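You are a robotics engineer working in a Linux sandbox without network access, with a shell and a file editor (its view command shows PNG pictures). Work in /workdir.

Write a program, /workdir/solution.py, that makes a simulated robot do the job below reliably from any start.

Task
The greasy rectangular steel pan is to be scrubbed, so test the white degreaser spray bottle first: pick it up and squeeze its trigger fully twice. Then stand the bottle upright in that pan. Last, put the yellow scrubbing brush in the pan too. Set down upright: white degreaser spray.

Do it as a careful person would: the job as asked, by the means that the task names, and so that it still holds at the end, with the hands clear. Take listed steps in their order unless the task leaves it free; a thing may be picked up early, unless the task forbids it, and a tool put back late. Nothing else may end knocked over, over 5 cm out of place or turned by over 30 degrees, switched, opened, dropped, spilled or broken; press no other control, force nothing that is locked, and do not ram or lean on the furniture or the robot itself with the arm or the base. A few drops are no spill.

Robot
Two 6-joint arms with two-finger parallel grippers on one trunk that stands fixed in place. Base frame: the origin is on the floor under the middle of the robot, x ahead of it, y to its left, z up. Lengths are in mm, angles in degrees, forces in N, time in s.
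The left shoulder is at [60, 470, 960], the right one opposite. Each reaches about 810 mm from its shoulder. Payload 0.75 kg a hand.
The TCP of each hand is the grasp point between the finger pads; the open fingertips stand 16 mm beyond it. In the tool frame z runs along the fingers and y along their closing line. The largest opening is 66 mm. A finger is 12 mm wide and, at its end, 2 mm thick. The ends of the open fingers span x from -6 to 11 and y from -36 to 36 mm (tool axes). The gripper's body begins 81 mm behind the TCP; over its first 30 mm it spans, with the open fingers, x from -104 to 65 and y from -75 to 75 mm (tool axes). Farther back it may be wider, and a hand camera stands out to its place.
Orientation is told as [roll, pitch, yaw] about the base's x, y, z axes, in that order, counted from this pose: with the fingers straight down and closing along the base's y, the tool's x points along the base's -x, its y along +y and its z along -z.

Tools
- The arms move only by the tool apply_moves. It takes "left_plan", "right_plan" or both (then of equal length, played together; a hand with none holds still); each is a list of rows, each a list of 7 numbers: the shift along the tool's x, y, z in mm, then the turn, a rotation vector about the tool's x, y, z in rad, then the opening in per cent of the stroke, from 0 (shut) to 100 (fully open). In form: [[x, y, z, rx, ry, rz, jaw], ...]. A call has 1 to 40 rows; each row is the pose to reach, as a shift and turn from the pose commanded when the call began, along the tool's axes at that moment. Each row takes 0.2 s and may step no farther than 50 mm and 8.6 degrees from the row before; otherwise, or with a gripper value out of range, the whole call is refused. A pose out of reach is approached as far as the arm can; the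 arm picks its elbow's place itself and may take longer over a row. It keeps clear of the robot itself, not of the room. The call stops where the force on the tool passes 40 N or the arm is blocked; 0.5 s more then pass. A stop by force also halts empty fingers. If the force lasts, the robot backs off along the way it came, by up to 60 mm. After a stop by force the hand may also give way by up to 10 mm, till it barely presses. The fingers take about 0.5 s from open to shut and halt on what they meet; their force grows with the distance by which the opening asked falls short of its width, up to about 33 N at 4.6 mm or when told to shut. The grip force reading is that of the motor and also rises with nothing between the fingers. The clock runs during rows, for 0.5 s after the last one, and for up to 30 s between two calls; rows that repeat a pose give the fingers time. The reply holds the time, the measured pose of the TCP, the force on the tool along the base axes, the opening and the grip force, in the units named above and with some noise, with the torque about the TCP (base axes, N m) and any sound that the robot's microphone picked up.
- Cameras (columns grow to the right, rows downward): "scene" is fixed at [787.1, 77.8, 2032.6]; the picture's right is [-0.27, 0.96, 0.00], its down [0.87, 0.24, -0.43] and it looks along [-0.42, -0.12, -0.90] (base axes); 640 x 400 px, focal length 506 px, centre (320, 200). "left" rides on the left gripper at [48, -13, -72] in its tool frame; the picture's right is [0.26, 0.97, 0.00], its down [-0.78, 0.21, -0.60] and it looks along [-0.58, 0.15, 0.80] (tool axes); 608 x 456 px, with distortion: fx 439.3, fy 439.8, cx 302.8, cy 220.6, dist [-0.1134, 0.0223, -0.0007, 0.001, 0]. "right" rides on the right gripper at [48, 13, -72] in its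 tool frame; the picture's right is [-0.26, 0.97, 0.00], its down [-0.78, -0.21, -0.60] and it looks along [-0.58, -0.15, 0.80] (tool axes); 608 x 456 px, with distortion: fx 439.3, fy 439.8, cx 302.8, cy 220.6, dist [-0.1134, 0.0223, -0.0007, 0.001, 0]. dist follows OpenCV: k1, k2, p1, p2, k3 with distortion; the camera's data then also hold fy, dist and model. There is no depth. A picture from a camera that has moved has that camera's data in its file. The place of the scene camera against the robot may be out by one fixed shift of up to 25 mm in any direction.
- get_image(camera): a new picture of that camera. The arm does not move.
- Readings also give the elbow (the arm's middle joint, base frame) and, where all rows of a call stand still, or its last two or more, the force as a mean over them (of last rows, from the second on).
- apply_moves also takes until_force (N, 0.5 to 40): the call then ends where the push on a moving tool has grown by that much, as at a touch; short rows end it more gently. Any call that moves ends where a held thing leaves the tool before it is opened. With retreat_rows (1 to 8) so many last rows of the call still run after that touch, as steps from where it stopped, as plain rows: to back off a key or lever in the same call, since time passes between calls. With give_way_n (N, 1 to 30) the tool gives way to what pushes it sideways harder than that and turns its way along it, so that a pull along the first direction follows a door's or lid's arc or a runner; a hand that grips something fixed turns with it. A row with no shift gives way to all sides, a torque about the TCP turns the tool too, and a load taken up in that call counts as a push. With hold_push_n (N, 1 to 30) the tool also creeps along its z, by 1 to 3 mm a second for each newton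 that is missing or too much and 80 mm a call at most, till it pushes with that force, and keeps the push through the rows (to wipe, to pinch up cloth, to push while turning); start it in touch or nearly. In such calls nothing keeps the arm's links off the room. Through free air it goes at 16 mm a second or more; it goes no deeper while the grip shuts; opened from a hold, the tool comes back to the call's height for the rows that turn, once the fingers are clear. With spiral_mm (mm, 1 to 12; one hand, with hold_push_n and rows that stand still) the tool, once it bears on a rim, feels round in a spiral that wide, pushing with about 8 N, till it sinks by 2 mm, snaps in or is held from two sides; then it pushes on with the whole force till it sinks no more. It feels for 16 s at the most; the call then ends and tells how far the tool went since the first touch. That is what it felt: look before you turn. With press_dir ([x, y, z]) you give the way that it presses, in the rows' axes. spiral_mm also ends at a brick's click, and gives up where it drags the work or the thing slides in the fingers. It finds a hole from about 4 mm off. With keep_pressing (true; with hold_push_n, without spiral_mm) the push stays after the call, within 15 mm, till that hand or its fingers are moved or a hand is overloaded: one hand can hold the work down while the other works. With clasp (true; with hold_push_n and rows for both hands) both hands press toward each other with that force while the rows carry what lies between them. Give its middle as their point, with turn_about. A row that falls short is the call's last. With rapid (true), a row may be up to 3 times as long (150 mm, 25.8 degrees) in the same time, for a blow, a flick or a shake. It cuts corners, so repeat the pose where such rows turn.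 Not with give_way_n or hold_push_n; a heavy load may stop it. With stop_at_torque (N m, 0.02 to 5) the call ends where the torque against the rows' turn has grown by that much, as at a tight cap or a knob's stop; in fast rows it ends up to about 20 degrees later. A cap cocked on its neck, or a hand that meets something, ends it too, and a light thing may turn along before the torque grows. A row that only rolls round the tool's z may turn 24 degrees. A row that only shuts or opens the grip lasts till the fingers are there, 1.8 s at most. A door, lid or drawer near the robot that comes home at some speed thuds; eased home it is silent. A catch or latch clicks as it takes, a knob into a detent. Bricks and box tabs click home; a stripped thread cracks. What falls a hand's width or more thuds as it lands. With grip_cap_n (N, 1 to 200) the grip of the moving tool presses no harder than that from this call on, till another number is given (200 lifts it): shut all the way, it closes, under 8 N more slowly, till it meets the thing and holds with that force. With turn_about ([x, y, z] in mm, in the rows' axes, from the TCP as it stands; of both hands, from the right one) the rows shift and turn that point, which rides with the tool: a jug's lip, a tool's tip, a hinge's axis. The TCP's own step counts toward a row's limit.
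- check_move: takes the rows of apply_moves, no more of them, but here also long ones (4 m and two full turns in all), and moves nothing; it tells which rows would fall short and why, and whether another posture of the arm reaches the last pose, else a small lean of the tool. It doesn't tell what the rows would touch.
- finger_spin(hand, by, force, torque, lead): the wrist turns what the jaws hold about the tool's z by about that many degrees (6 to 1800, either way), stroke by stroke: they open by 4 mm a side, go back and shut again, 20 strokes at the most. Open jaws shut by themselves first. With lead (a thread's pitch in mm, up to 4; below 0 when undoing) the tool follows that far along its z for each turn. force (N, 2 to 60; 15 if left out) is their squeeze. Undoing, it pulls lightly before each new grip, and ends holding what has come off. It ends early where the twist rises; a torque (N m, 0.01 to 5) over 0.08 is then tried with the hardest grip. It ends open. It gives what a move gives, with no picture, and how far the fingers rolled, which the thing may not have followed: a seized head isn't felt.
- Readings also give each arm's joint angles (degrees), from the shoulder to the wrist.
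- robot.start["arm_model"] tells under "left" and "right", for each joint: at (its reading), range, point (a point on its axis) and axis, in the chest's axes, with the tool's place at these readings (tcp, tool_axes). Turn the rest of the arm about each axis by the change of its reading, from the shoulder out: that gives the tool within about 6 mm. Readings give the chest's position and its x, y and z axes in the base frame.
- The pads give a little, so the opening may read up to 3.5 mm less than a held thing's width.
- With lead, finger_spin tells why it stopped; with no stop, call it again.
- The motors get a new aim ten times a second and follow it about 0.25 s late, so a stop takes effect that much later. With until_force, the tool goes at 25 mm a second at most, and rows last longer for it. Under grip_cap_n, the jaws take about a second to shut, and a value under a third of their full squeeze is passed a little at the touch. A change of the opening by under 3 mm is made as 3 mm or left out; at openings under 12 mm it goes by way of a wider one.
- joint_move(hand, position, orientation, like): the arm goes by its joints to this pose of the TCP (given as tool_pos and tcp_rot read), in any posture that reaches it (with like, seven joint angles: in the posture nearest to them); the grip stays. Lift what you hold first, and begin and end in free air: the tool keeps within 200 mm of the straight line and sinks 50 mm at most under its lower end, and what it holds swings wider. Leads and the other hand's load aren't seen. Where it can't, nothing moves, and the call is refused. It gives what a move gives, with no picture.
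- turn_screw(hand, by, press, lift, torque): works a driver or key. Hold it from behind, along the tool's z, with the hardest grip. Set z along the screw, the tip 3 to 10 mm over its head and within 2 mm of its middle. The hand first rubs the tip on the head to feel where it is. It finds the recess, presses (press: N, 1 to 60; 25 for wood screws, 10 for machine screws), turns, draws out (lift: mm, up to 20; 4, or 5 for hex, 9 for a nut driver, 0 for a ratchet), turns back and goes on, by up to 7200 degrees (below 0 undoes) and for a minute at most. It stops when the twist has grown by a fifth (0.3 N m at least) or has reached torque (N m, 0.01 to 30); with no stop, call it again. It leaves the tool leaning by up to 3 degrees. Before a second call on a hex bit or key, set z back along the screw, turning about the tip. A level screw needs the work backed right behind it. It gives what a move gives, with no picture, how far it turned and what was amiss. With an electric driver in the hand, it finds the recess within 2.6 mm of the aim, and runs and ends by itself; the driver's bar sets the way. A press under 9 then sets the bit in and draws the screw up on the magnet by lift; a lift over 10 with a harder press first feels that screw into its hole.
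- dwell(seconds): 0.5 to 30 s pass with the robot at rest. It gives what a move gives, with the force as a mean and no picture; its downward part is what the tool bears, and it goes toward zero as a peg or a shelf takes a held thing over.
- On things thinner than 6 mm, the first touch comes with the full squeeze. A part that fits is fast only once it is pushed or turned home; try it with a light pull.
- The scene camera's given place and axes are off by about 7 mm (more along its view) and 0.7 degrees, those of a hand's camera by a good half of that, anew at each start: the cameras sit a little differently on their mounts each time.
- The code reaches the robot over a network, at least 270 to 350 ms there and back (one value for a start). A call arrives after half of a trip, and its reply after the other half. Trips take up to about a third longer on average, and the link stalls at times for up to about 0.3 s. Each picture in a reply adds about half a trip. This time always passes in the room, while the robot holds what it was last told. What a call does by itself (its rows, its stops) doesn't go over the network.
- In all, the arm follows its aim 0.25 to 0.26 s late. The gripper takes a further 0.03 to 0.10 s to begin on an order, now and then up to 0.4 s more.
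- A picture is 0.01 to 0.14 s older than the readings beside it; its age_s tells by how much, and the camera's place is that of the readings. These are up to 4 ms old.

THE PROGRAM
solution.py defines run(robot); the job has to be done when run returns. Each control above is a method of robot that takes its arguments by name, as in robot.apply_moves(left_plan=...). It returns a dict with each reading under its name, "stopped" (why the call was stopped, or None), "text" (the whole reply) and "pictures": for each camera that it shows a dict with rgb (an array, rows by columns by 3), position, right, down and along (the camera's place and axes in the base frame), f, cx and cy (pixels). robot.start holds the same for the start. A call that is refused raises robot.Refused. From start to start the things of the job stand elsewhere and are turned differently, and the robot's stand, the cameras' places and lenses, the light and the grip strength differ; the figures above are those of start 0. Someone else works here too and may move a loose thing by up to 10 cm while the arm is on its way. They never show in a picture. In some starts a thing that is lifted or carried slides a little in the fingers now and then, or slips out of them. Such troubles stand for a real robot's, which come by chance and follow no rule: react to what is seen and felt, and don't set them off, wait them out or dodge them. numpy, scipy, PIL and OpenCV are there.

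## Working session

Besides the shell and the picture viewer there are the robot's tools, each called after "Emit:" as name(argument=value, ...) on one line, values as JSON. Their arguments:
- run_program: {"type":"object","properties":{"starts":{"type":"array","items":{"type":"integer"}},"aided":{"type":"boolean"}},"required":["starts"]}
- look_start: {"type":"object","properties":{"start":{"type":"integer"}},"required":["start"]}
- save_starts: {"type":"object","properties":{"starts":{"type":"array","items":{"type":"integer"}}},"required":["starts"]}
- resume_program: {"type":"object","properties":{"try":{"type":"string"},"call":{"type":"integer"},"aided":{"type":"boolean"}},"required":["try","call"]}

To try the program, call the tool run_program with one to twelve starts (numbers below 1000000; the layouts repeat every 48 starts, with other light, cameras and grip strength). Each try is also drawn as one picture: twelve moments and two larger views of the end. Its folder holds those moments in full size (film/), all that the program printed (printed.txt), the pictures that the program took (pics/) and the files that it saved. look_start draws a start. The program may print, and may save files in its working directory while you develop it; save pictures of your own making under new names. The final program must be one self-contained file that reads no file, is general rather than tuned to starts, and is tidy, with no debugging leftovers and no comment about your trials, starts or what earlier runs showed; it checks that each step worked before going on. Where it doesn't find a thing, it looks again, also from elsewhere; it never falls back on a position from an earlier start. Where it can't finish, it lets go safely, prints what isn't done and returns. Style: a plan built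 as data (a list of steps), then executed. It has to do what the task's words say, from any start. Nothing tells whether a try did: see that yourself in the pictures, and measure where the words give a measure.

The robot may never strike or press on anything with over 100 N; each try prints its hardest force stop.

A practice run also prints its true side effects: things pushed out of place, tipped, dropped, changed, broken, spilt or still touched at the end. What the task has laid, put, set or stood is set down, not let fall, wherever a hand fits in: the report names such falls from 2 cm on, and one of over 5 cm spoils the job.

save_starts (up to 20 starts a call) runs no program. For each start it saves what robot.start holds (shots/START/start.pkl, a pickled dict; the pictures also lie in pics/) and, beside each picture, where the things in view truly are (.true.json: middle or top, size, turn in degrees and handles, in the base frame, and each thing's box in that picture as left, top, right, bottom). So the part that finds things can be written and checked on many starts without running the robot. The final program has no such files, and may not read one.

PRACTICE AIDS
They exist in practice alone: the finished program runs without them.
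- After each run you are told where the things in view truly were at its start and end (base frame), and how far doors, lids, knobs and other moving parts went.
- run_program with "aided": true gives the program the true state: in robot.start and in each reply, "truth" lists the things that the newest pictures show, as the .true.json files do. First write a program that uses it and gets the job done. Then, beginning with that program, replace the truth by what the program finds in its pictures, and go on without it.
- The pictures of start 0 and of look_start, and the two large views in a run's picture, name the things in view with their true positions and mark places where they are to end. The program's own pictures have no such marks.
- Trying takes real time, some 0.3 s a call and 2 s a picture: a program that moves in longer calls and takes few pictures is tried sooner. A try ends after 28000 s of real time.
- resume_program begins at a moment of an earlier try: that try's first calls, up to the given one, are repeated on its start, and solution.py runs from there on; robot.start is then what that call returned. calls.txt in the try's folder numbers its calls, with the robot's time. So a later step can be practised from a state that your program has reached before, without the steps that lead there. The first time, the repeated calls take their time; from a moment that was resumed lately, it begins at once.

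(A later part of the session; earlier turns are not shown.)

Emit:
run_program(starts=[5,291,99,1038,21,46,32,45], aided=true)

```text
start 5: the program ran to its end; ended at 397 s after 180 calls; force stops 0; side effects: none; picture: runs/032_start5/film.png
truly, at the start (base frame, mm): white degreaser spray middle [572.0, -6.0, 1010.0], turned 178.0 degrees; degreaser trigger middle [606.0, -8.0, 1120.0], turned to -0.0 degrees (shut 0.0, open 22.0); gastro pan top [482.0, 307.0, 859.0], turned -167.0 degrees; scrubbing brush middle [368.0, -175.0, 897.0], turned -59.0 degrees; steam pan middle [482.0, 307.0, 905.0], turned -167.0 degrees
truly, at the end (base frame, mm): white degreaser spray middle [554.0, 380.0, 1014.0], turned -153.0 degrees; gastro pan top [482.0, 307.0, 859.0], turned -167.0 degrees; scrubbing brush middle [495.0, 265.0, 901.0], turned -8.0 degrees; steam pan middle [482.0, 307.0, 905.0], turned -167.0 degrees
truly, parts that move: degreaser trigger turns from 0 (shut) to 22 (open) degrees: -0 at the start, -0 to 22 on the way, -0 at the end; dish soap pump slides from 0 (shut) to 20 (open) mm: -0 at the start, -0 to -0 on the way, -0 at the end; sanitiser pump slides from 0 (shut) to 20 (open) mm: -0 at the start, -0 to -0 on the way, -0 at the end
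END calls 180 pics 61 t 396.3 cpu 42

start 291: the program ran to its end; ended at 282 s after 143 calls; force stops 0; side effects: none; picture: runs/032_start291/film.png
truly, at the start (base frame, mm): white degreaser spray middle [414.0, -267.0, 1010.0], turned -175.0 degrees; degreaser trigger middle [448.0, -264.0, 1120.0], turned to -0.0 degrees (shut 0.0, open 22.0); gastro pan top [382.0, 81.0, 859.0], turned 98.0 degrees; scrubbing brush middle [301.0, -257.0, 897.0], turned 91.0 degrees; steam pan middle [382.0, 81.0, 905.0], turned 98.0 degrees; carrot end middle [596.0, -125.0, 863.0], turned -10.0 degrees
truly, at the end (base frame, mm): white degreaser spray middle [330.0, 155.0, 1014.0], turned -161.0 degrees; degreaser trigger middle [362.0, 166.0, 1124.0], turned to -0.0 degrees (shut 0.0, open 22.0); gastro pan top [382.0, 81.0, 859.0], turned 98.0 degrees; scrubbing brush middle [360.0, 41.0, 901.0], turned 50.0 degrees; steam pan middle [382.0, 81.0, 905.0], turned 98.0 degrees; baked-on ramekin middle [491.0, -650.0, 878.0], turned -90.0 degrees
truly, parts that move: degreaser trigger turns from 0 (shut) to 22 (open) degrees: -0 at the start, -0 to 22 on the way, -0 at the end; utensil drawer slides from 0 (shut) to 400 (open) mm: 0 at the start, 0 to 0 on the way, 0 at the end
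END calls 143 pics 51 t 281.2 cpu 26

start 99: the program ran to its end; ended at 282 s after 143 calls; force stops 0; side effects: none; picture: runs/032_start99/film.png
truly, at the start (base frame, mm): white degreaser spray middle [414.0, -267.0, 1010.0], turned -175.0 degrees; degreaser trigger middle [448.0, -264.0, 1120.0], turned to -0.0 degrees (shut 0.0, open 22.0); gastro pan top [382.0, 81.0, 859.0], turned 98.0 degrees; scrubbing brush middle [301.0, -257.0, 897.0], turned 91.0 degrees; steam pan middle [382.0, 81.0, 905.0], turned 98.0 degrees; carrot end middle [596.0, -125.0, 863.0], turned -10.0 degrees
truly, at the end (base frame, mm): white degreaser spray middle [329.0, 153.0, 1014.0], turned -170.0 degrees; degreaser trigger middle [362.0, 159.0, 1124.0], turned to -0.0 degrees (shut 0.0, open 22.0); gastro pan top [382.0, 81.0, 859.0], turned 98.0 degrees; scrubbing brush middle [377.0, 28.0, 901.0], turned 50.0 degrees; steam pan middle [382.0, 81.0, 905.0], turned 98.0 degrees; baked-on ramekin middle [491.0, -650.0, 878.0], turned -90.0 degrees
truly, parts that move: degreaser trigger turns from 0 (shut) to 22 (open) degrees: -0 at the start, -0 to 22 on the way, -0 at the end; utensil drawer slides from 0 (shut) to 400 (open) mm: 0 at the start, 0 to 0 on the way, 0 at the end
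END calls 143 pics 50 t 281.8 cpu 25

start 1038: the program ran to its end; ended at 322 s after 150 calls; force stops 0; side effects: none; picture: runs/032_start1038/film.png
truly, at the start (base frame, mm): white degreaser spray middle [597.0, -185.0, 1010.0], turned -33.0 degrees; degreaser trigger middle [568.0, -166.0, 1120.0], turned to -0.0 degrees (shut 0.0, open 22.0); gastro pan top [428.0, 98.0, 859.0], turned 82.0 degrees; scrubbing brush middle [451.0, -401.0, 897.0], turned 68.0 degrees; steam pan middle [428.0, 98.0, 905.0], turned 82.0 degrees; sponge middle [700.0, 505.0, 871.0]
truly, at the end (base frame, mm): white degreaser spray middle [385.0, 161.0, 1014.0], turned 1.0 degrees; degreaser trigger middle [351.0, 161.0, 1124.0], turned to -0.0 degrees (shut 0.0, open 22.0); gastro pan top [428.0, 98.0, 859.0], turned 82.0 degrees; scrubbing brush middle [471.0, 61.0, 901.0], turned 66.0 degrees; steam pan middle [428.0, 98.0, 905.0], turned 82.0 degrees
truly, parts that move: degreaser trigger turns from 0 (shut) to 22 (open) degrees: -0 at the start, -0 to 22 on the way, -0 at the end; dish soap pump slides from 0 (shut) to 20 (open) mm: -0 at the start, -0 to -0 on the way, -0 at the end; sanitiser pump slides from 0 (shut) to 20 (open) mm: -0 at the start, -0 to -0 on the way, -0 at the end
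  setback: the brush has been moved
END calls 150 pics 53 t 321.6 cpu 27

start 21: the program ran to its end; ended at 370 s after 182 calls; force stops 0; side effects: none; picture: runs/032_start21/film.png
truly, at the start (base frame, mm): white degreaser spray middle [596.0, -261.0, 1010.0], turned 33.0 degrees; degreaser trigger middle [568.0, -279.0, 1120.0], turned to -0.0 degrees (shut 0.0, open 22.0); gastro pan top [516.0, 77.0, 859.0], turned -88.0 degrees; scrubbing brush middle [339.0, -347.0, 897.0], turned -96.0 degrees; steam pan middle [516.0, 77.0, 905.0], turned -88.0 degrees; sponge middle [700.0, 505.0, 871.0]
truly, at the end (base frame, mm): white degreaser spray middle [521.0, 140.0, 1014.0], turned 154.0 degrees; degreaser trigger middle [551.0, 125.0, 1124.0], turned to -0.0 degrees (shut 0.0, open 22.0); gastro pan top [516.0, 77.0, 859.0], turned -88.0 degrees; scrubbing brush middle [500.0, 15.0, 901.0], turned -149.0 degrees; steam pan middle [516.0, 77.0, 905.0], turned -88.0 degrees
truly, parts that move: degreaser trigger turns from 0 (shut) to 22 (open) degrees: -0 at the start, -0 to 22 on the way, -0 at the end; sanitiser pump slides from 0 (shut) to 20 (open) mm: -0 at the start, -0 to -0 on the way, -0 at the end; dish soap pump slides from 0 (shut) to 20 (open) mm: -0 at the start, -0 to -0 on the way, -0 at the end
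  setback: a pose is out of the left arm's reach
END calls 182 pics 61 t 369.8 cpu 34

start 46: the program ran to its end; ended at 251 s after 120 calls; force stops 0; side effects: degreaser is still touched; picture: runs/032_start46/film.png
truly, at the start (base frame, mm): white degreaser spray middle [458.0, -168.0, 1010.0], turned 150.0 degrees; degreaser trigger middle [487.0, -185.0, 1120.0], turned to -0.0 degrees (shut 0.0, open 22.0); gastro pan top [386.0, 98.0, 859.0], turned 175.0 degrees; scrubbing brush middle [284.0, -272.0, 897.0], turned 98.0 degrees; steam pan middle [386.0, 98.0, 905.0], turned 175.0 degrees; sponge middle [700.0, 505.0, 871.0]; carrot end middle [627.0, -125.0, 863.0], turned -10.0 degrees
truly, at the end (base frame, mm): white degreaser spray middle [462.0, 120.0, 1159.0], turned -173.0 degrees; degreaser trigger middle [495.0, 122.0, 1269.0], turned to -0.0 degrees (shut 0.0, open 22.0); scrubbing brush middle [284.0, -272.0, 897.0], turned 98.0 degrees; steam pan middle [386.0, 98.0, 905.0], turned 175.0 degrees; stock pot lid middle [752.0, 40.0, 1069.0], turned 0.0 degrees; stock pot middle [752.0, 40.0, 951.0], turned 0.0 degrees
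truly, parts that move: degreaser trigger turns from 0 (shut) to 22 (open) degrees: -0 at the start, -0 to 21.9 on the way, -0 at the end; dish soap pump slides from 0 (shut) to 20 (open) mm: -0 at the start, -0 to -0 on the way, -0 at the end
slide 15
  setback: the pan is not where it was
  setback: the pan is not where it was
  setback: the pan is not where it was
  setback: the pan is not where it was
  setback: the right arm finds no free way
  setback: the right arm finds no free way
  setback: the right arm finds no free way
Not done: stand the bottle upright in the pan; pick up the brush; put the brush in the pan; take the hands cle
END calls 120 pics 62 t 236.0 cpu 48

start 32: the program ran to its end; ended at 552 s after 262 calls; force stops 1, the hardest at 40 N; side effects: none; picture: runs/032_start32/film.png
truly, at the start (base frame, mm): white degreaser spray middle [667.0, -155.0, 1010.0], turned -9.0 degrees; degreaser trigger middle [633.0, -150.0, 1120.0], turned to -0.0 degrees (shut 0.0, open 22.0); gastro pan top [536.0, 128.0, 859.0], turned -12.0 degrees; scrubbing brush middle [488.0, -354.0, 897.0], turned -161.0 degrees; steam pan middle [536.0, 128.0, 905.0], turned -12.0 degrees
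truly, at the end (base frame, mm): white degreaser spray middle [606.0, 60.0, 1014.0], turned 121.0 degrees; degreaser trigger middle [623.0, 31.0, 1124.0], turned to -0.0 degrees (shut 0.0, open 22.0); gastro pan top [536.0, 128.0, 859.0], turned -12.0 degrees; scrubbing brush middle [472.0, 133.0, 901.0], turned -111.0 degrees; steam pan middle [536.0, 128.0, 905.0], turned -12.0 degrees
truly, parts that move: degreaser trigger turns from 0 (shut) to 22 (open) degrees: -0 at the start, -0 to 22 on the way, -0 at the end; sanitiser pump slides from 0 (shut) to 20 (open) mm: -0 at the start, -0 to -0 on the way, -0 at the end; dish soap pump slides from 0 (shut) to 20 (open) mm: -0 at the start, -0 to -0 on the way, -0 at the end; utensil drawer slides from 0 (shut) to 400 (open) mm: 0 at the start, 0 to 0 on the way, 0 at the end; towel drawer slides from 0 (shut) to 400 (open) mm: 0 at the start, 0 to 0 on the way, 0 at the end
  setback: the bottle did not get over its place in the pan
  setback: a move was stopped: stopped in row 5 (left hand): the force on the tool passed its limit at 40 N (t
END calls 262 pics 87 t 551.7 cpu 51

start 45: the program ran to its end; ended at 568 s after 251 calls; force stops 0; side effects: none; picture: runs/032_start45/film.png
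truly, at the start (base frame, mm): white degreaser spray middle [649.0, -172.0, 1010.0], turned 164.0 degrees; degreaser trigger middle [682.0, -181.0, 1120.0], turned to -0.0 degrees (shut 0.0, open 22.0); gastro pan top [470.0, 143.0, 859.0], turned 0.0 degrees; scrubbing brush middle [429.0, -117.0, 897.0], turned 126.0 degrees; steam pan middle [470.0, 143.0, 905.0], turned 0.0 degrees; baked-on ramekin middle [580.0, -597.0, 878.0], turned -90.0 degrees
truly, at the end (base frame, mm): white degreaser spray middle [390.0, 85.0, 1014.0], turned 145.0 degrees; degreaser trigger middle [418.0, 66.0, 1124.0], turned to -0.0 degrees (shut 0.0, open 22.0); gastro pan top [470.0, 143.0, 859.0], turned 0.0 degrees; scrubbing brush middle [556.0, 151.0, 901.0], turned -78.0 degrees; steam pan middle [470.0, 143.0, 905.0], turned 0.0 degrees
truly, parts that move: degreaser trigger turns from 0 (shut) to 22 (open) degrees: -0 at the start, -0 to 22 on the way, -0 at the end; dish soap pump slides from 0 (shut) to 20 (open) mm: -0 at the start, -0 to -0 on the way, -0 at the end; sanitiser pump slides from 0 (shut) to 20 (open) mm: -0 at the start, -0 to -0 on the way, -0 at the end
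  setback: the trigger did not go all the way
slide -27
  setback: the trigger did not go all the way
slide 36
  setback: the right hand's camera doesn't see the brush
END calls 251 pics 89 t 567.1 cpu 48
```

```bash
cd /workdir/runs; L(){ grep -v -E "TEXT|^   \[.*#[0-9]+ [rl] (bottle|brush) sc" $1/log.txt | cut -c1-${2:-200}; }; L 032_start46 | sed -n 5,48p
```

```text
   [21 t30] route right 2 legs
   [24 t40] #10 survey bottle [ 457. -167.  855.] -32 err [ 4.9 -1.9] brush [ 291. -270.  855.] 97 err [6.7 1.8] pan [397.  93. 855.] 174 err [10.8 -4.8]
   [40 t65] picked right bottle open 32.0 grip [  2.9   2.3 214.4] bias [-5.2  0.3  0.2] true [ 451.4 -163.8  916. ] yaw -30 tilt 0
bring the free hand to the trigger
   [40 t65] route right 2 legs
   [45 t88] carried to [330.5  51.5 992.7] yaw 41 err 2.2 open 32.0 q [ 55.  10.  93. -52. -32.  56.]
squeeze the trigger fully
   [63 t119] SHUT 50.9 true [327.7  48.1 983. ] yaw 49 tilt 1 inpan [ 53.7  54.8 128. ] trigger 20.1
squeeze the trigger fully again
   [74 t151] SHUT 50.2 true [324.9  48.9 979. ] yaw 51 tilt 2 inpan [ 56.6  54.2 124. ] trigger 21.9
stand the bottle upright in the pan
   [80 t174] #34 survey brush [ 291. -270.  855.] 97 err [6.7 1.8] pan [397.  93. 855.] -6 err [10.8 -4.8]
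   [85 t185] SLIDE 15.015662642387277 grip [ 11.2   6.4 229.4] open 30.7 true [450.8  72.1 985. ] yaw 17 tilt 1 inpan [-66.8  20.2 130. ]
   [86 t188] carried to [447.4  71.4 993.4] yaw 10 err 8.0 open 30.7 q [ 56.  25.  67.  34. -12. -29.]
   [87 t188] #38 survey brush [ 291. -270.  855.] 97 err [6.7 1.8] pan [397.  93. 855.] 174 err [10.8 -5.1]
   [87 t188] over pan sc 0.80 seen 0.54 bias [-12.8   4.3   0.2] believed [-65.7  18.9 138.2] true [451.8  72.1 999. ] yaw 17 tilt 1 inpan [-67.8  20.1 144. ]
  setback: the pan is not where it was
   [88 t188] #39 survey brush [ 291. -270.  855.] 97 err [6.7 1.8] pan [397.  93. 855.] 174 err [10.8 -4.9]
stand the bottle upright in the pan
   [89 t188] #40 survey brush [ 291. -270.  855.] 97 err [6.7 1.8] pan [397.  93. 855.] 174 err [10.8 -5. ]
   [93 t197] carried to [445.9  79.6 995.4] yaw 11 err 0.6 open 30.7 q [ 57.  26.  64.  39. -10. -34.]
   [94 t197] #43 survey brush [ 291. -270.  855.] 97 err [6.7 1.8] pan [397.  93. 855.] -6 err [10.8 -5. ]
   [94 t197] over pan sc 0.74 seen 0.50 bias [-12.5   4.2   0.2] believed [ 63.2 -11.  140.2] true [ 449.8   81.1 1001. ] yaw 17 tilt 1 inpan [-65.   11.3 146. ]
  setback: the pan is not where it was
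   [95 t197] #44 survey brush [ 291. -270.  855.] 97 err [6.7 1.8] pan [397.  93. 855.] 174 err [10.8 -4.9]
stand the bottle upright in the pan
   [96 t197] #45 survey brush [ 291. -270.  855.] 97 err [6.7 1.8] pan [397.  93. 855.] 174 err [10.8 -5. ]
   [100 t213] carried to [448.4  80.8 995.7] yaw 31 err 2.5 open 30.7 q [ 49.  29.  61. -70. -22.  77.]
   [101 t213] #48 survey brush [ 291. -270.  855.] 97 err [6.7 1.8] pan [397.  93. 855.] -6 err [10.8 -4.9]
   [101 t213] over pan sc 0.84 seen 0.42 bias [-12.5   4.2   0.2] believed [ 65.5  -9.6 140.5] true [ 449.8   83.1 1000. ] yaw 37 tilt 1 inpan [-64.9   9.3 145. ]
  setback: the pan is not where it was
   [102 t213] #49 survey brush [ 291. -270.  855.] 97 err [6.7 1.8] pan [397.  93. 855.] 174 err [10.8 -4.9]
stand the bottle upright in the pan
   [103 t213] #50 survey brush [ 291. -270.  855.] 97 err [6.7 1.8] pan [397.  93. 855.] 174 err [10.8 -4.9]
   [110 t236] carried to [449.7 119.4 994.3] yaw 1 err 1.2 open 30.7 q [ 62.  38.  44.  89. -22. -86.]
   [111 t236] #53 survey brush [ 291. -270.  855.] 97 err [6.6 2.2] pan [397.  93. 855.] -6 err [10.8 -4.9]
   [111 t236] over pan sc 0.58 seen 0.39 bias [-12.5   4.2   0.2] believed [ 62.8  28.8 139.1] true [ 454.6  120.1 1000. ] yaw 8 tilt 1 inpan [-66.4 -28.  145. ]
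  setback: the pan is not where it was
   [112 t236] #54 survey brush [ 291. -270.  855.] 97 err [6.6 2.3] pan [397.  93. 855.] 174 err [10.8 -5. ]
stand the bottle upright in the pan
   [113 t236] #55 survey brush [ 291. -269.  855.] 97 err [6.6 2.6] pan [397.  93. 855.] 174 err [10.8 -5. ]
  setback: the right arm finds no free way
   [115 t236] #57 survey brush [ 291. -270.  855.] 97 err [6.6 2.4] pan [397.  93. 855.] 174 err [10.8 -5. ]
stand the bottle upright in the pan
```

```bash
cd /workdir/runs; grep -v TEXT 032_start45/log.txt | cut -c1-190 | sed -n '/pick left bottle/,/stand the bottle/p' | grep -v survey
```

```text
(no output)
```

```bash
cd /workdir/runs; grep -v TEXT 032_start45/log.txt | cut -c1-190 | grep -v survey | sed -n 10,100p; grep -h SHUT 03*/log.txt | cut -c1-130
```

```text
   [40 t64] route right 2 legs
   [44 t87] carried to [330.6 101.4 983. ] yaw 60 err 3.2 open 31.9 q [ 49.  34.  55. -84. -62.  83.]
   [47 t90] #21 l bottle sc 0.78 seen 0.40 col 1.00 d [-4.1 -8.  33.5] dyaw 5 tilt 3.4 tcp [119.8  86.8 258.3]
   [49 t93] #22 l bottle sc 0.77 seen 0.41 col 1.00 d [-4.6 -1.1 -1.4] dyaw -1 tilt 3.4 tcp [103.2  93.7 283.9]
   [51 t96] #23 l bottle sc 0.74 seen 0.50 col 1.00 d [-1.  -1.2 -4.2] dyaw 0 tilt 3.6 tcp [ 73.   62.  290.8]
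   [53 t100] #24 l bottle sc 0.68 seen 0.47 col 1.00 d [-0.6  0.8 -2.7] dyaw -0 tilt 3.4 tcp [ 47.4  37.6 283.1]
   [55 t103] #25 l bottle sc 0.61 seen 0.55 col 1.00 d [ 0.7  1.2 -1.5] dyaw 1 tilt 3.3 tcp [ 30.9  17.  273.3]
squeeze the trigger fully
   [57 t103] #27 l bottle sc 0.60 seen 0.55 col 1.00 d [-0.2  0.2 -0.4] dyaw 5 tilt 3.2 tcp [ 30.9  16.8 273.6]
   [59 t108] #28 l bottle sc 0.59 seen 0.45 col 1.00 d [ 0.3 -0.1 -0.7] dyaw -0 tilt 3.5 tcp [ 13.7  -1.2 264.1]
   [63 t125] SHUT 52.9 true [324.   89.2 997. ] yaw 63 tilt 1 inpan [-146.   -53.8  142. ] trigger 20.0
  setback: the trigger did not go all the way
bring the free hand to the trigger
   [73 t157] SLIDE -26.981874685494613 grip [ -5.   -6.6 188.8] open 31.9 true [372.1  90.8 987. ] yaw 53 tilt 1 inpan [-97.9 -52.2 132. ]
   [73 t157] carried to [ 379.6  112.8 1006.5] yaw 50 err 29.3 open 31.9 q [ 47.  35.  54. -85. -54.  83.]
   [76 t161] #34 l bottle sc 0.81 seen 0.36 col 1.00 d [  4.4 -13.1 -12.2] dyaw 5 tilt 3.6 tcp [116.6  97.3 304.2]
   [78 t164] #35 l bottle sc 0.75 seen 0.35 col 1.00 d [3.4 1.4 0.6] dyaw 0 tilt 3.8 tcp [ 99.7  96.3 281.6]
   [80 t167] #36 l bottle sc 0.68 seen 0.51 col 1.00 d [-3.  -1.5 -3. ] dyaw -0 tilt 3.9 tcp [ 72.3  62.7 290.6]
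   [82 t170] #37 l bottle sc 0.63 seen 0.46 col 1.00 d [-0.3  0.3 -2.7] dyaw -0 tilt 4.1 tcp [ 49.3  36.4 283.5]
   [84 t174] #38 l bottle sc 0.60 seen 0.54 col 1.00 d [-0.3  1.1 -2. ] dyaw 0 tilt 4.0 tcp [ 29.7  16.6 274.5]
squeeze the trigger fully
   [86 t174] #40 l bottle sc 0.58 seen 0.53 col 1.00 d [-1.   0.7 -0.2] dyaw 5 tilt 3.7 tcp [ 29.9  15.4 274.5]
   [88 t178] #41 l bottle sc 0.53 seen 0.45 col 1.00 d [ 0.8 -0.3 -1.7] dyaw 0 tilt 4.0 tcp [ 13.9  -0.2 265.4]
   [92 t193] SHUT 51.0 true [371.1  90.8 994. ] yaw 53 tilt 0 inpan [-98.9 -52.2 139. ] trigger 22.0
squeeze the trigger fully again
   [97 t209] #44 l bottle sc 0.61 seen 0.54 col 1.00 d [1.  0.8 0.8] dyaw 5 tilt 4.2 tcp [ 34.7  16.6 266.5]
   [99 t213] #45 l bottle sc 0.54 seen 0.48 col 1.00 d [-1.3 -0.4 -3. ] dyaw 0 tilt 4.7 tcp [ 15.   -1.9 269.9]
   [103 t228] SHUT 51.5 true [371.2  89.7 995. ] yaw 54 tilt 0 inpan [-98.8 -53.3 140. ] trigger 21.6
  setback: the trigger did not go all the way
bring the free hand to the trigger
   [112 t259] carried to [433.   50.5 980.3] yaw 50 err 3.1 open 31.9 q [ 38.  35.  59. -83. -64.  78.]
   [115 t262] #50 l bottle sc 0.77 seen 0.40 col 1.00 d [ 3.8 -2.5 11. ] dyaw 5 tilt 3.7 tcp [110.   90.8 281. ]
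   [117 t265] #51 l bottle sc 0.71 seen 0.44 col 1.00 d [2.8 0.9 1. ] dyaw -1 tilt 3.7 tcp [100.1  97.9 280. ]
   [119 t268] #52 l bottle sc 0.70 seen 0.49 col 1.00 d [-3.1 -0.3 -3.6] dyaw 0 tilt 4.0 tcp [ 72.1  60.1 291.9]
   [121 t272] #53 l bottle sc 0.68 seen 0.47 col 1.00 d [-0.7  0.4 -2.6] dyaw -0 tilt 4.1 tcp [ 47.6  36.8 283.5]
   [123 t275] #54 l bottle sc 0.60 seen 0.53 col 1.00 d [ 0.1  1.  -2. ] dyaw 0 tilt 4.2 tcp [ 31.2  17.2 272.8]
squeeze the trigger fully again
   [125 t275] #56 l bottle sc 0.60 seen 0.52 col 1.00 d [-0.1  0.2 -0.4] dyaw 5 tilt 4.1 tcp [ 31.1  17.1 273.1]
   [127 t279] #57 l bottle sc 0.56 seen 0.47 col 1.00 d [-0.6  0.2 -1.9] dyaw 0 tilt 4.3 tcp [ 13.5  -2.8 266.6]
   [131 t294] SHUT 50.7 true [425.2  29.7 965. ] yaw 54 tilt 0 inpan [ -44.8 -113.3  110. ] trigger 22.0
stand the bottle upright in the pan
   [143 t336] SLIDE 35.99363551283133 grip [  7.7   6.5 224.8] open 31.9 true [369.5  79.5 948. ] yaw -33 tilt 4 inpan [-100.5  -63.5   93. ]
   [144 t339] carried to [368.8  96.  983.2] yaw -31 err 17.5 open 31.9 q [ 75.  34.  52.  86. -55. -96.]
   [145 t339] over pan sc 0.40 seen 0.78 bias [ 41.3  -1.6 -10.8] believed [103.8  65.6 139. ] true [370.5  79.5 981. ] yaw -33 tilt 5 inpan [-99.5 -63.5 126. ]
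   [148 t344] over pan sc 0.42 seen 0.59 bias [ 41.3  -1.6 -10.8] believed [ 80.4  46.5 140.1] true [393.5  98.4 982. ] yaw -32 tilt 5 inpan [-76.5 -44.6 127. ]
   [162 t368] touch 5.8 xy [ 1.6 -1.5] open 31.9 true [395.5  91.5 857. ] yaw -33 tilt 4 inpan [-74.5 -51.5   2. ]
   [167 t380] route right 2 legs
pick up the brush
   [170 t386] pick right brush bearing 0 dip 60
   [173 t392] #69 r brush sc 0.89 seen 0.57 col 0.90 d [ -9.4 -26.    2.9] dyaw 5 tilt 2.3 tcp [-76.3 -13.  139.5]
   [175 t396] #70 r brush sc 0.92 seen 0.68 col 0.92 d [-0.2 -0.1  1.3] dyaw -0 tilt 2.3 tcp [-87.2  -0.3 141.6]
   [177 t399] #71 r brush sc 0.09 seen 0.36 col 0.00 d [  0.8 -16.7  -9.1] dyaw -5 tilt 2.4 tcp [-25.7 -11.6 122.7]
   [178 t399] #72 r brush sc 0.07 seen 0.16 col 0.58 d [-12.8 -47.   -1.8] dyaw 23 tilt 5.2 tcp [-25.6 -28.9 118.7]
  setback: the right hand's camera doesn't see the brush
pick up the brush
   [181 t406] pick right brush bearing 0 dip 60
   [184 t413] #75 r brush sc 0.84 seen 0.58 col 0.94 d [-12.7 -24.7   4.3] dyaw 6 tilt 1.9 tcp [-79.  -13.8 138.9]
   [186 t417] #76 r brush sc 0.89 seen 0.69 col 0.95 d [-0.5  1.8  0.8] dyaw -0 tilt 2.1 tcp [-89.8  -0.3 141.8]
   [188 t420] #77 r brush sc 0.82 seen 0.50 col 0.90 d [5.3 1.8 0.8] dyaw 1 tilt 2.0 tcp [-36.4   5.5 112.5]
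   [190 t424] #78 r brush sc 0.64 seen 0.39 col 0.97 d [3.1 2.5 2.8] dyaw 1 tilt 1.7 tcp [-4.9  3.8 67.9]
   [195 t435] picked right brush open 22.7 grip [-4.5 -0.2 70.3] bias [ 36.4 -20.3  -2.1] true [ 381. -167.  988.] yaw 127 tilt 0
put the brush in the pan
   [198 t451] carried to [ 350.6 -100.4  913.5] yaw -30 err 0.9 open 22.7 q [ 64.  22.  79. -30.  81. 100.]
   [206 t464] touch 8.0 xy [0.9 1.2] open 22.7 true [343. -90. 854.] yaw -34 tilt 5
pick up the brush
   [211 t476] pick left brush bearing 0 dip 60
   [211 t476] route left 2 legs
   [215 t482] #82 l brush sc 0.85 seen 0.63 col 1.00 d [-5.7  0.6  8.3] dyaw 2 tilt 4.4 tcp [-69.8  -5.2 136. ]
   [217 t487] #83 l brush sc 0.88 seen 0.74 col 1.00 d [ 0.5 -0.8  2.9] dyaw 0 tilt 4.4 tcp [-87.8   0.5 137.3]
   [219 t490] #84 l brush sc 0.83 seen 0.54 col 1.00 d [ 2.  -0.7  0.7] dyaw -0 tilt 4.7 tcp [-41.4  -1.9 117.4]
   [221 t494] #85 l brush sc 0.60 seen 0.47 col 1.00 d [3.9 2.4 0.8] dyaw 0 tilt 5.3 tcp [-8.1 -3.1 68.5]
   [226 t505] picked left brush open 22.1 grip [-4.5  0.1 69.7] bias [ 38.  -17.9  -0.8] true [346. -93. 985.] yaw -34 tilt 8
put the brush in the pan
   [226 t505] route left 3 legs
   [230 t528] carried to [ 548.2  139.2 1007.4] yaw -75 err 1.7 open 22.1 q [ 25.  29.  52.  27.  76. -52.]
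   [231 t528] over pan sc 0.77 seen 0.50 bias [ 42.8 -10.3  -0.8] believed [-74.   13.6 153.2] true [541. 143. 995.] yaw -77 tilt 3 inpan [ 71.   0. 140.]
   [245 t555] touch 6.8 xy [ 0.2 -1.9] open 22.1 true [542. 149. 859.] yaw -78 tilt 0 inpan [72.  6.  4.]
take the hands clear and look the work over
The job is done.
END calls 251 pics 89 t 567.1 cpu 48
   [61 t125] SHUT 50.4 true [401.5 115.2 994. ] yaw 173 tilt 1 inpan [ 13.3  28.7 139. ] trigger 22.0
   [71 t153] SHUT 50.4 true [401.4 114.1 995. ] yaw 172 tilt 2 inpan [ 12.2  28.5 140. ] trigger 22.0
   [96 t183] SHUT 50.7 true [ 321.6 -106.7  912. ] yaw -149 tilt 3 trigger 22.0
   [105 t206] SHUT 50.9 true [ 320.3 -106.3  911. ] yaw -145 tilt 5 trigger 22.0
   [61 t111] SHUT 49.6 true [343.4  43.8 996. ] yaw 30 tilt 2 inpan [-31.5  43.4 141. ] trigger 22.0
   [70 t134] SHUT 50.3 true [341.4  42.8 999. ] yaw 30 tilt 1 inpan [-32.2  45.6 144. ] trigger 22.0
   [103 t205] SHUT 50.8 true [383.  -53.6 923. ] yaw -158 tilt 1 trigger 22.0
   [112 t230] SHUT 50.8 true [383.9 -53.3 924. ] yaw -155 tilt 1 trigger 22.0
   [63 t125] SHUT 52.9 true [324.   89.2 997. ] yaw 63 tilt 1 inpan [-146.   -53.8  142. ] trigger 20.0
   [92 t193] SHUT 51.0 true [371.1  90.8 994. ] yaw 53 tilt 0 inpan [-98.9 -52.2 139. ] trigger 22.0
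   [103 t228] SHUT 51.5 true [371.2  89.7 995. ] yaw 54 tilt 0 inpan [-98.8 -53.3 140. ] trigger 21.6
   [131 t294] SHUT 50.7 true [425.2  29.7 965. ] yaw 54 tilt 0 inpan [ -44.8 -113.3  110. ] trigger 22.0
   [63 t119] SHUT 50.9 true [327.7  48.1 983. ] yaw 49 tilt 1 inpan [ 53.7  54.8 128. ] trigger 20.1
   [74 t151] SHUT 50.2 true [324.9  48.9 979. ] yaw 51 tilt 2 inpan [ 56.6  54.2 124. ] trigger 21.9
   [97 t195] SHUT 50.6 true [316.2  45.3 917. ] yaw -42 tilt 2 trigger 22.0
   [108 t233] SHUT 50.7 true [316.1  48.3 918. ] yaw -41 tilt 3 trigger 22.0
   [61 t110] SHUT 50.2 true [344.3  43.9 984. ] yaw 28 tilt 2 inpan [-31.4  42.5 129. ] trigger 22.0
   [70 t133] SHUT 50.5 true [345.3  43.8 981. ] yaw 29 tilt 2 inpan [-31.7  41.5 126. ] trigger 22.0
```

```bash
cd /workdir; ls dev dev/src 2>/dev/null; wc -l dev/src/*.py src/*.py 2>/dev/null; cat dev/mk.sh
```

```text
dev:
_all.py
brushfit.py
common.py
ex1.py
ex10.py
ex11.py
ex12.py
ex13.py
ex14.py
ex2.py
ex3.py
ex4.py
ex5.py
ex6.py
ex7.py
ex8.py
ex9.py
exlib.py
fingerfit.py
h.png
h1.png
harness.py
kin.py
ld.py
lib0.py
m0.png
m1.png
m2.png
m3.png
mk.sh
montage.py
rect.py
scene_err.npy
shapefit.py
sheet.py
src
t1.py
t10.py
t11.py
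t2.py
t3.py
t4.py
t5.py
t6.py
t7.py
t8.py
t9.py
t_hand.py
t_plan.py
t_scene.py
t_top.py

dev/src:
a_geom.py
b_kin.py
c_shapes.py
d_vision.py
e_space.py
f_robot.py
g_room.py
h_plans.py
i_skills.py
j_job.py
  109 dev/src/a_geom.py
   99 dev/src/b_kin.py
   95 dev/src/c_shapes.py
  318 dev/src/d_vision.py
  171 dev/src/e_space.py
  180 dev/src/f_robot.py
  129 dev/src/g_room.py
  379 dev/src/h_plans.py
  227 dev/src/i_skills.py
  175 dev/src/j_job.py
 1882 total
#!/bin/bash
cd /workdir/dev; if [ "$1" = final ]; then cat src/*.py > ../solution.py; else cat src/*.py harness.py > ../solution.py; fi; python -m pyflakes ../solution.py 2>/dev/null; python -c "import ast;ast.parse(open('/workdir/solution.py').read())"
```

```bash
cd /workdir/dev/src; cat a_geom.py b_kin.py c_shapes.py
```

```text
import itertools
import warnings
from dataclasses import dataclass
from functools import cache, cached_property

import cv2
import numpy as np
from scipy.spatial.transform import Rotation


class Setback(Exception):
    """A step did not work; the plan is taken up again at the first thing that is still undone."""


# ---------------------------------------------------------------- geometry
# A pose is a 4 x 4 matrix in the base frame; lengths in mm, angles in degrees.

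UP = np.array([0.0, 0.0, 1.0])


def spin(axis, degrees):
    c, s = np.cos(np.radians(degrees)), np.sin(np.radians(degrees))
    i, j = {"x": (1, 2), "y": (2, 0), "z": (0, 1)}[axis]
    matrix = np.eye(3)
    matrix[i, i], matrix[i, j], matrix[j, i], matrix[j, j] = c, -s, s, c
    return matrix


def pose_of(place=(0, 0, 0), axes=None):
    pose = np.eye(4)
    pose[:3, 3] = place
    if axes is not None:
        pose[:3, :3] = axes
    return pose


def standing(x, y, z, yaw):
    return pose_of((x, y, z), spin("z", yaw))


def inverse(pose):
    return pose_of(-pose[:3, :3].T @ pose[:3, 3], pose[:3, :3].T)


def apply(pose, points):
    return np.asarray(points, float) @ pose[:3, :3].T + pose[:3, 3]


def shifted(pose, by):
    return pose_of(pose[:3, 3] + by, pose[:3, :3])


def turned(pose, axes, about):
    """The pose turned by a base-frame rotation about a base-frame point."""
    return pose_of(about + axes @ (pose[:3, 3] - about), axes @ pose[:3, :3])


def backed(pose, distance):
    """A tool pose drawn back along its fingers."""
    return shifted(pose, -distance * pose[:3, 2])


def turn_vector(axes):
    return Rotation.from_matrix(axes).as_rotvec()


def turn_matrix(vector):
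    return Rotation.from_rotvec(vector).as_matrix()


def angle_between(a, b):
    return np.degrees(np.linalg.norm(turn_vector(a[:3, :3].T @ b[:3, :3])))


def distance(a, b):
    return np.linalg.norm(a[:3, 3] - b[:3, 3])


def blend(a, b, share):
    turn = turn_matrix(share * turn_vector(a[:3, :3].T @ b[:3, :3]))
    return pose_of((1 - share) * a[:3, 3] + share * b[:3, 3], a[:3, :3] @ turn)


def wrap(degrees):
    return (degrees + 180) % 360 - 180


def heading(vector):
    return np.degrees(np.arctan2(vector[1], vector[0]))


def yaw_of(pose):
    return heading(pose[:3, 0])


def tilt_of(pose):
    return np.degrees(np.arccos(np.clip(pose[2, 2], -1, 1)))


def unit(vector):
    return vector / (np.linalg.norm(vector, axis=-1, keepdims=True) + 1e-9)


def righting(axis):
    """The smallest rotation that makes a direction vertical."""
    pivot = np.cross(axis, UP)
    return turn_matrix(unit(pivot) * np.arctan2(np.linalg.norm(pivot), axis[2]))


# ---------------------------------------------------------------- arm kinematics
# A posture is the six moving joints: waist, shoulder, elbow, forearm roll, wrist bend, hand roll.

SIDE = {"left": 1.0, "right": -1.0}
OTHER = {"left": "right", "right": "left"}
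UPPER_ARM, UPPER_ARM_BEND, FOREARM, HAND = 305.9, 11.3, 300.0, 200.0
JOINT_LOW = np.array([-175, -104, 2, -175, -105, -175])
JOINT_HIGH = np.array([175, 70, 178, 175, 126, 175])
PARKED = np.array([-40.0, -42, 100, 0, 95, 0])
FINGERS_DOWN = np.diag([-1.0, 1.0, -1.0])
FINGERS_LEVEL = spin("y", -90) @ FINGERS_DOWN


def shoulder(hand):
    return np.array([60.0, 470.0 * SIDE[hand], 960.0])


def tool_pose(place, bearing, dip, roll=0.0):
    """Fingers pointing along `bearing`, `dip` degrees below level; the camera is underneath."""
    return pose_of(place, spin("z", bearing) @ spin("y", dip) @ FINGERS_LEVEL @ spin("z", roll))


def forward(hand, posture):
    """The tool's pose, the elbow and the wrist in a posture."""
    sense = -SIDE[hand]
    waist = spin("z", sense * posture[0])
    elbow = shoulder(hand) + UPPER_ARM * (waist @ spin("y", posture[1] + UPPER_ARM_BEND))[:, 2]
    forearm = waist @ spin("y", posture[1] + posture[2] - 90)
    wrist = elbow + FOREARM * forearm[:, 0]
    axes = forearm @ spin("x", sense * posture[3]) @ spin("y", posture[4]) @ spin("x", sense * posture[5])
    axes = axes @ FINGERS_LEVEL
    return pose_of(wrist + HAND * axes[:, 2], axes), elbow, wrist


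def stretch(hand, pose):
    """How far the wrist is from the shoulder when the tool has this pose."""
    return np.linalg.norm(pose[:3, 3] - HAND * pose[:3, 2] - shoulder(hand))


def postures(hand, pose, margin=3.0):
    """The elbow-up postures that reach a pose, `margin` degrees inside the joints' limits."""
    wrist = pose[:3, 3] - HAND * pose[:3, 2] - shoulder(hand)
    span = np.linalg.norm(wrist)
    if not 100 < span < UPPER_ARM + FOREARM - 2:
        return []
    bearing, rise = heading(wrist), np.degrees(np.arcsin(wrist[2] / span))
    at_shoulder = np.degrees(np.arccos((UPPER_ARM ** 2 + span ** 2 - FOREARM ** 2) / (2 * UPPER_ARM * span)))
    at_wrist = np.degrees(np.arccos((FOREARM ** 2 + span ** 2 - UPPER_ARM ** 2) / (2 * FOREARM * span)))
    lean, dip = 90 - rise - at_shoulder - UPPER_ARM_BEND, at_wrist - rise
    rest = (spin("z", bearing) @ spin("y", dip)).T @ pose[:3, :3] @ FINGERS_LEVEL.T
    sense, found = -SIDE[hand], []
    for s in (1, -1):
        posture = np.array([sense * bearing, lean, dip + 90 - lean,
                            sense * heading((-s * rest[2, 0], s * rest[1, 0])),
                            s * np.degrees(np.arccos(np.clip(rest[0, 0], -1, 1))),
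                            sense * heading((s * rest[0, 2], s * rest[0, 1]))])
        if (posture >= JOINT_LOW + margin).all() and (posture <= JOINT_HIGH - margin).all():
            found.append(posture)
    return found


def nearest_posture(hand, pose, like):
    return min(postures(hand, pose), key=lambda p: np.abs(p - like).sum(), default=None)


def posture_with(hand, arm_joints, axes, like):
    """The posture with these waist, shoulder and elbow angles that gives the tool these axes, or None."""
    wrist = forward(hand, (*arm_joints, 0, 0, 0))[2]
    return nearest_posture(hand, pose_of(wrist + HAND * axes[:, 2], axes), like)


def leaning(hand, posture, lean):
    """The posture with another shoulder angle but the tool's height and axes kept, or None."""
    tool, _, wrist = forward(hand, posture)
    drop = shoulder(hand)[2] + UPPER_ARM * np.cos(np.radians(lean + UPPER_ARM_BEND)) - wrist[2]
    elbow = np.degrees(np.arcsin(np.clip(drop / FOREARM, -1, 1))) + 90 - lean
    return posture_with(hand, (posture[0], lean, elbow), tool[:3, :3], posture) if elbow > 25 else None


# The bottle is near the payload: far out, the shoulder can hold it and lean forward, but not draw it back.
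LADEN_MASSES = np.array([0.85, 0.93, 0.98])     # at the elbow, the wrist and the tool, kg
MOST_MOMENT = 1.13                              # kg m


def overload(hand, posture):
    """By how much the weight of an arm with the bottle is beyond what its shoulder can draw back."""
    tool, elbow, wrist = forward(hand, posture)
    outward = spin("z", -SIDE[hand] * posture[0])[:, 0]
    return LADEN_MASSES @ (np.array([elbow, wrist, tool[:3, 3]]) - shoulder(hand)) @ outward / 1000 - MOST_MOMENT


def farthest_lean(hand, posture):
    """The largest shoulder angle from which an arm with the bottle can come to this posture."""
    lean = posture[1]
    while (outer := leaning(hand, posture, lean + 2)) is not None and overload(hand, outer) < -0.01:
        lean += 2
    return lean + 0.5


# ---------------------------------------------------------------- shapes
# A shape is a list of convex parts, each given by its corner points. A thing's origin is
# the middle of its foot; x runs toward the bottle's nozzle or along the brush or the pan.

COUNTER = 855.0
BOTTLE_RADIUS, BOTTLE_HEIGHT = 42.0, 310.0
COLLAR, COLLAR_RADIUS = 252.5, 16.4
PAN_HEIGHT, PAN_FLOOR = 100.0, 4.0
PAN_OUTSIDE, PAN_MOUTH, PAN_BOTTOM = np.array([[162.5, 132.5], [147.5, 117.5], [135.0, 105.0]])
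BRUSH_HALF, BRUSH_HEIGHT = np.array([82.0, 32.0]), 84.0


def lathe(*rings):
    angles = np.linspace(0, 2 * np.pi, 28, endpoint=False)
    return np.array([(r * np.cos(a), r * np.sin(a), z) for z, r in rings for a in angles])


def plate(half_width, *corners):
    """An x-z polygon, thickened along y."""
    return np.array([(x, y, z) for x, z in corners for y in (-half_width, half_width)], float)


def slab(heights, *corners):
    """An x-y polygon, mirrored in y and thickened along z."""
    return np.array([(x, s * y, z) for x, y in corners for s in (-1, 1) for z in heights], float)


def tube(half_width, half_depth, *path):
    """An oval tube along an x-z path, as one part for each stretch."""
    path = np.array(path, float)
    across = unit(np.gradient(path, axis=0))[:, ::-1] * (-1, 1)
    angles = np.linspace(0, 2 * np.pi, 12, endpoint=False)
    rings = [[(x + half_depth * np.cos(a) * u, half_width * np.sin(a), z + half_depth * np.cos(a) * v)
              for a in angles] for (x, z), (u, v) in zip(path, across)]
    return [np.array(a + b) for a, b in zip(rings, rings[1:])]


def rounded_rectangle(half, radius, z):
    angles = np.radians([0, 22.5, 45, 67.5, 90])
    return np.array([(sx * (half[0] - radius + radius * np.cos(a)),
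                      sy * (half[1] - radius + radius * np.sin(a)), z)
                     for sx in (-1, 1) for sy in (-1, 1) for a in angles])


BOTTLE_BODY = [
    lathe((0, 39), (4, 42), (50, 42), (95, 42), (138, 42), (146, 41.5), (152, 38.8), (191, 20)),
    lathe((191, 20), (215, 16.1)),
    lathe((215, 16.1), (236.6, 19.1), (240.6, 18.5), (252.5, 12.6)),
    lathe((252.5, 16.4), (272, 16.4)),
]
BOTTLE_HEAD = [
    plate(10.2, (-13.3, 272), (11.8, 272), (15.8, 292), (-20.1, 288.5)),
    plate(10.4, (-34.8, 291), (-19, 287.7), (41.6, 294.7), (41, 307), (39, 310), (-22.5, 308.4),
          (-28.8, 305.7), (-32.5, 299.3)),
    plate(7.2, (41, 295.7), (54.7, 295.7), (54.7, 308.8), (41, 308.8)),
    plate(5.3, (27, 289), (36.1, 288.4), (42.2, 264.5), (34.2, 262.5)),
    plate(5.3, (42.2, 264.5), (34.2, 262.5), (50.7, 237.1), (55.2, 239.6)),
]
BRUSH_PARTS = [
    slab((25.5, 32.5), (-81, 16), (-74, 24), (0, 29.2), (41.6, 31.6), (57, 26.8), (74.5, 12.5), (82, 4)),
    *tube(13.7, 8.5, (-61.5, 32), (-66.5, 58), (-62, 68.5), (-51, 75.5), (0, 75.5), (36.5, 75), (48, 67.6),
          (53, 56.5), (59, 32)),
]


@dataclass(frozen=True, eq=False)
class Look:
    """How a thing shows in a picture."""
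    parts: list
    colour: str         # its entry in View.channel
    reverse: float      # worth of an edge whose contrast runs the wrong way
    middle: tuple       # the point that it is turned about in a fit
    inside: list        # points that show its colour


BOTTLE = Look(BOTTLE_BODY + BOTTLE_HEAD, "white", 0.7, (0, 0, 240),
              [(0, 0, z) for z in (30, 70, 150, 180, 210, 240, 300)])
PLAIN_BOTTLE = Look(BOTTLE_BODY, "white", 0.5, (0, 0, 130), BOTTLE.inside)
BRUSH = Look(BRUSH_PARTS, "yellow", 0.0, (0, 0, 60),
             [(x, 0, z) for x in (-45, -15, 15, 45) for z in (35, 75)])
PAN = Look([rounded_rectangle(PAN_MOUTH, 22, PAN_HEIGHT)], "brown", 0.0, (0, 0, PAN_HEIGHT),
           [(x, y, PAN_HEIGHT) for x in (-100, -35, 35, 100) for y in (-70, 0, 70)])


def finger_parts(opening):
    """Both fingers in the tool's frame."""
    sections = ((16.6, -2.3, 7.7, 0, 1.6), (-45, -22.6, 21, 5.3, 26))
    return [np.array([(x, side * (opening / 2 + y), z) for z, low, high, inner, outer in sections
                      for x in (low, high) for y in (inner, outer)]) for side in (-1, 1)]


FULL_OPENING = 66.0
FINGERS = Look(finger_parts(FULL_OPENING), "black", 0.0, (0, 0, 16), [(0, -37, 8), (0, 37, 8)])
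```

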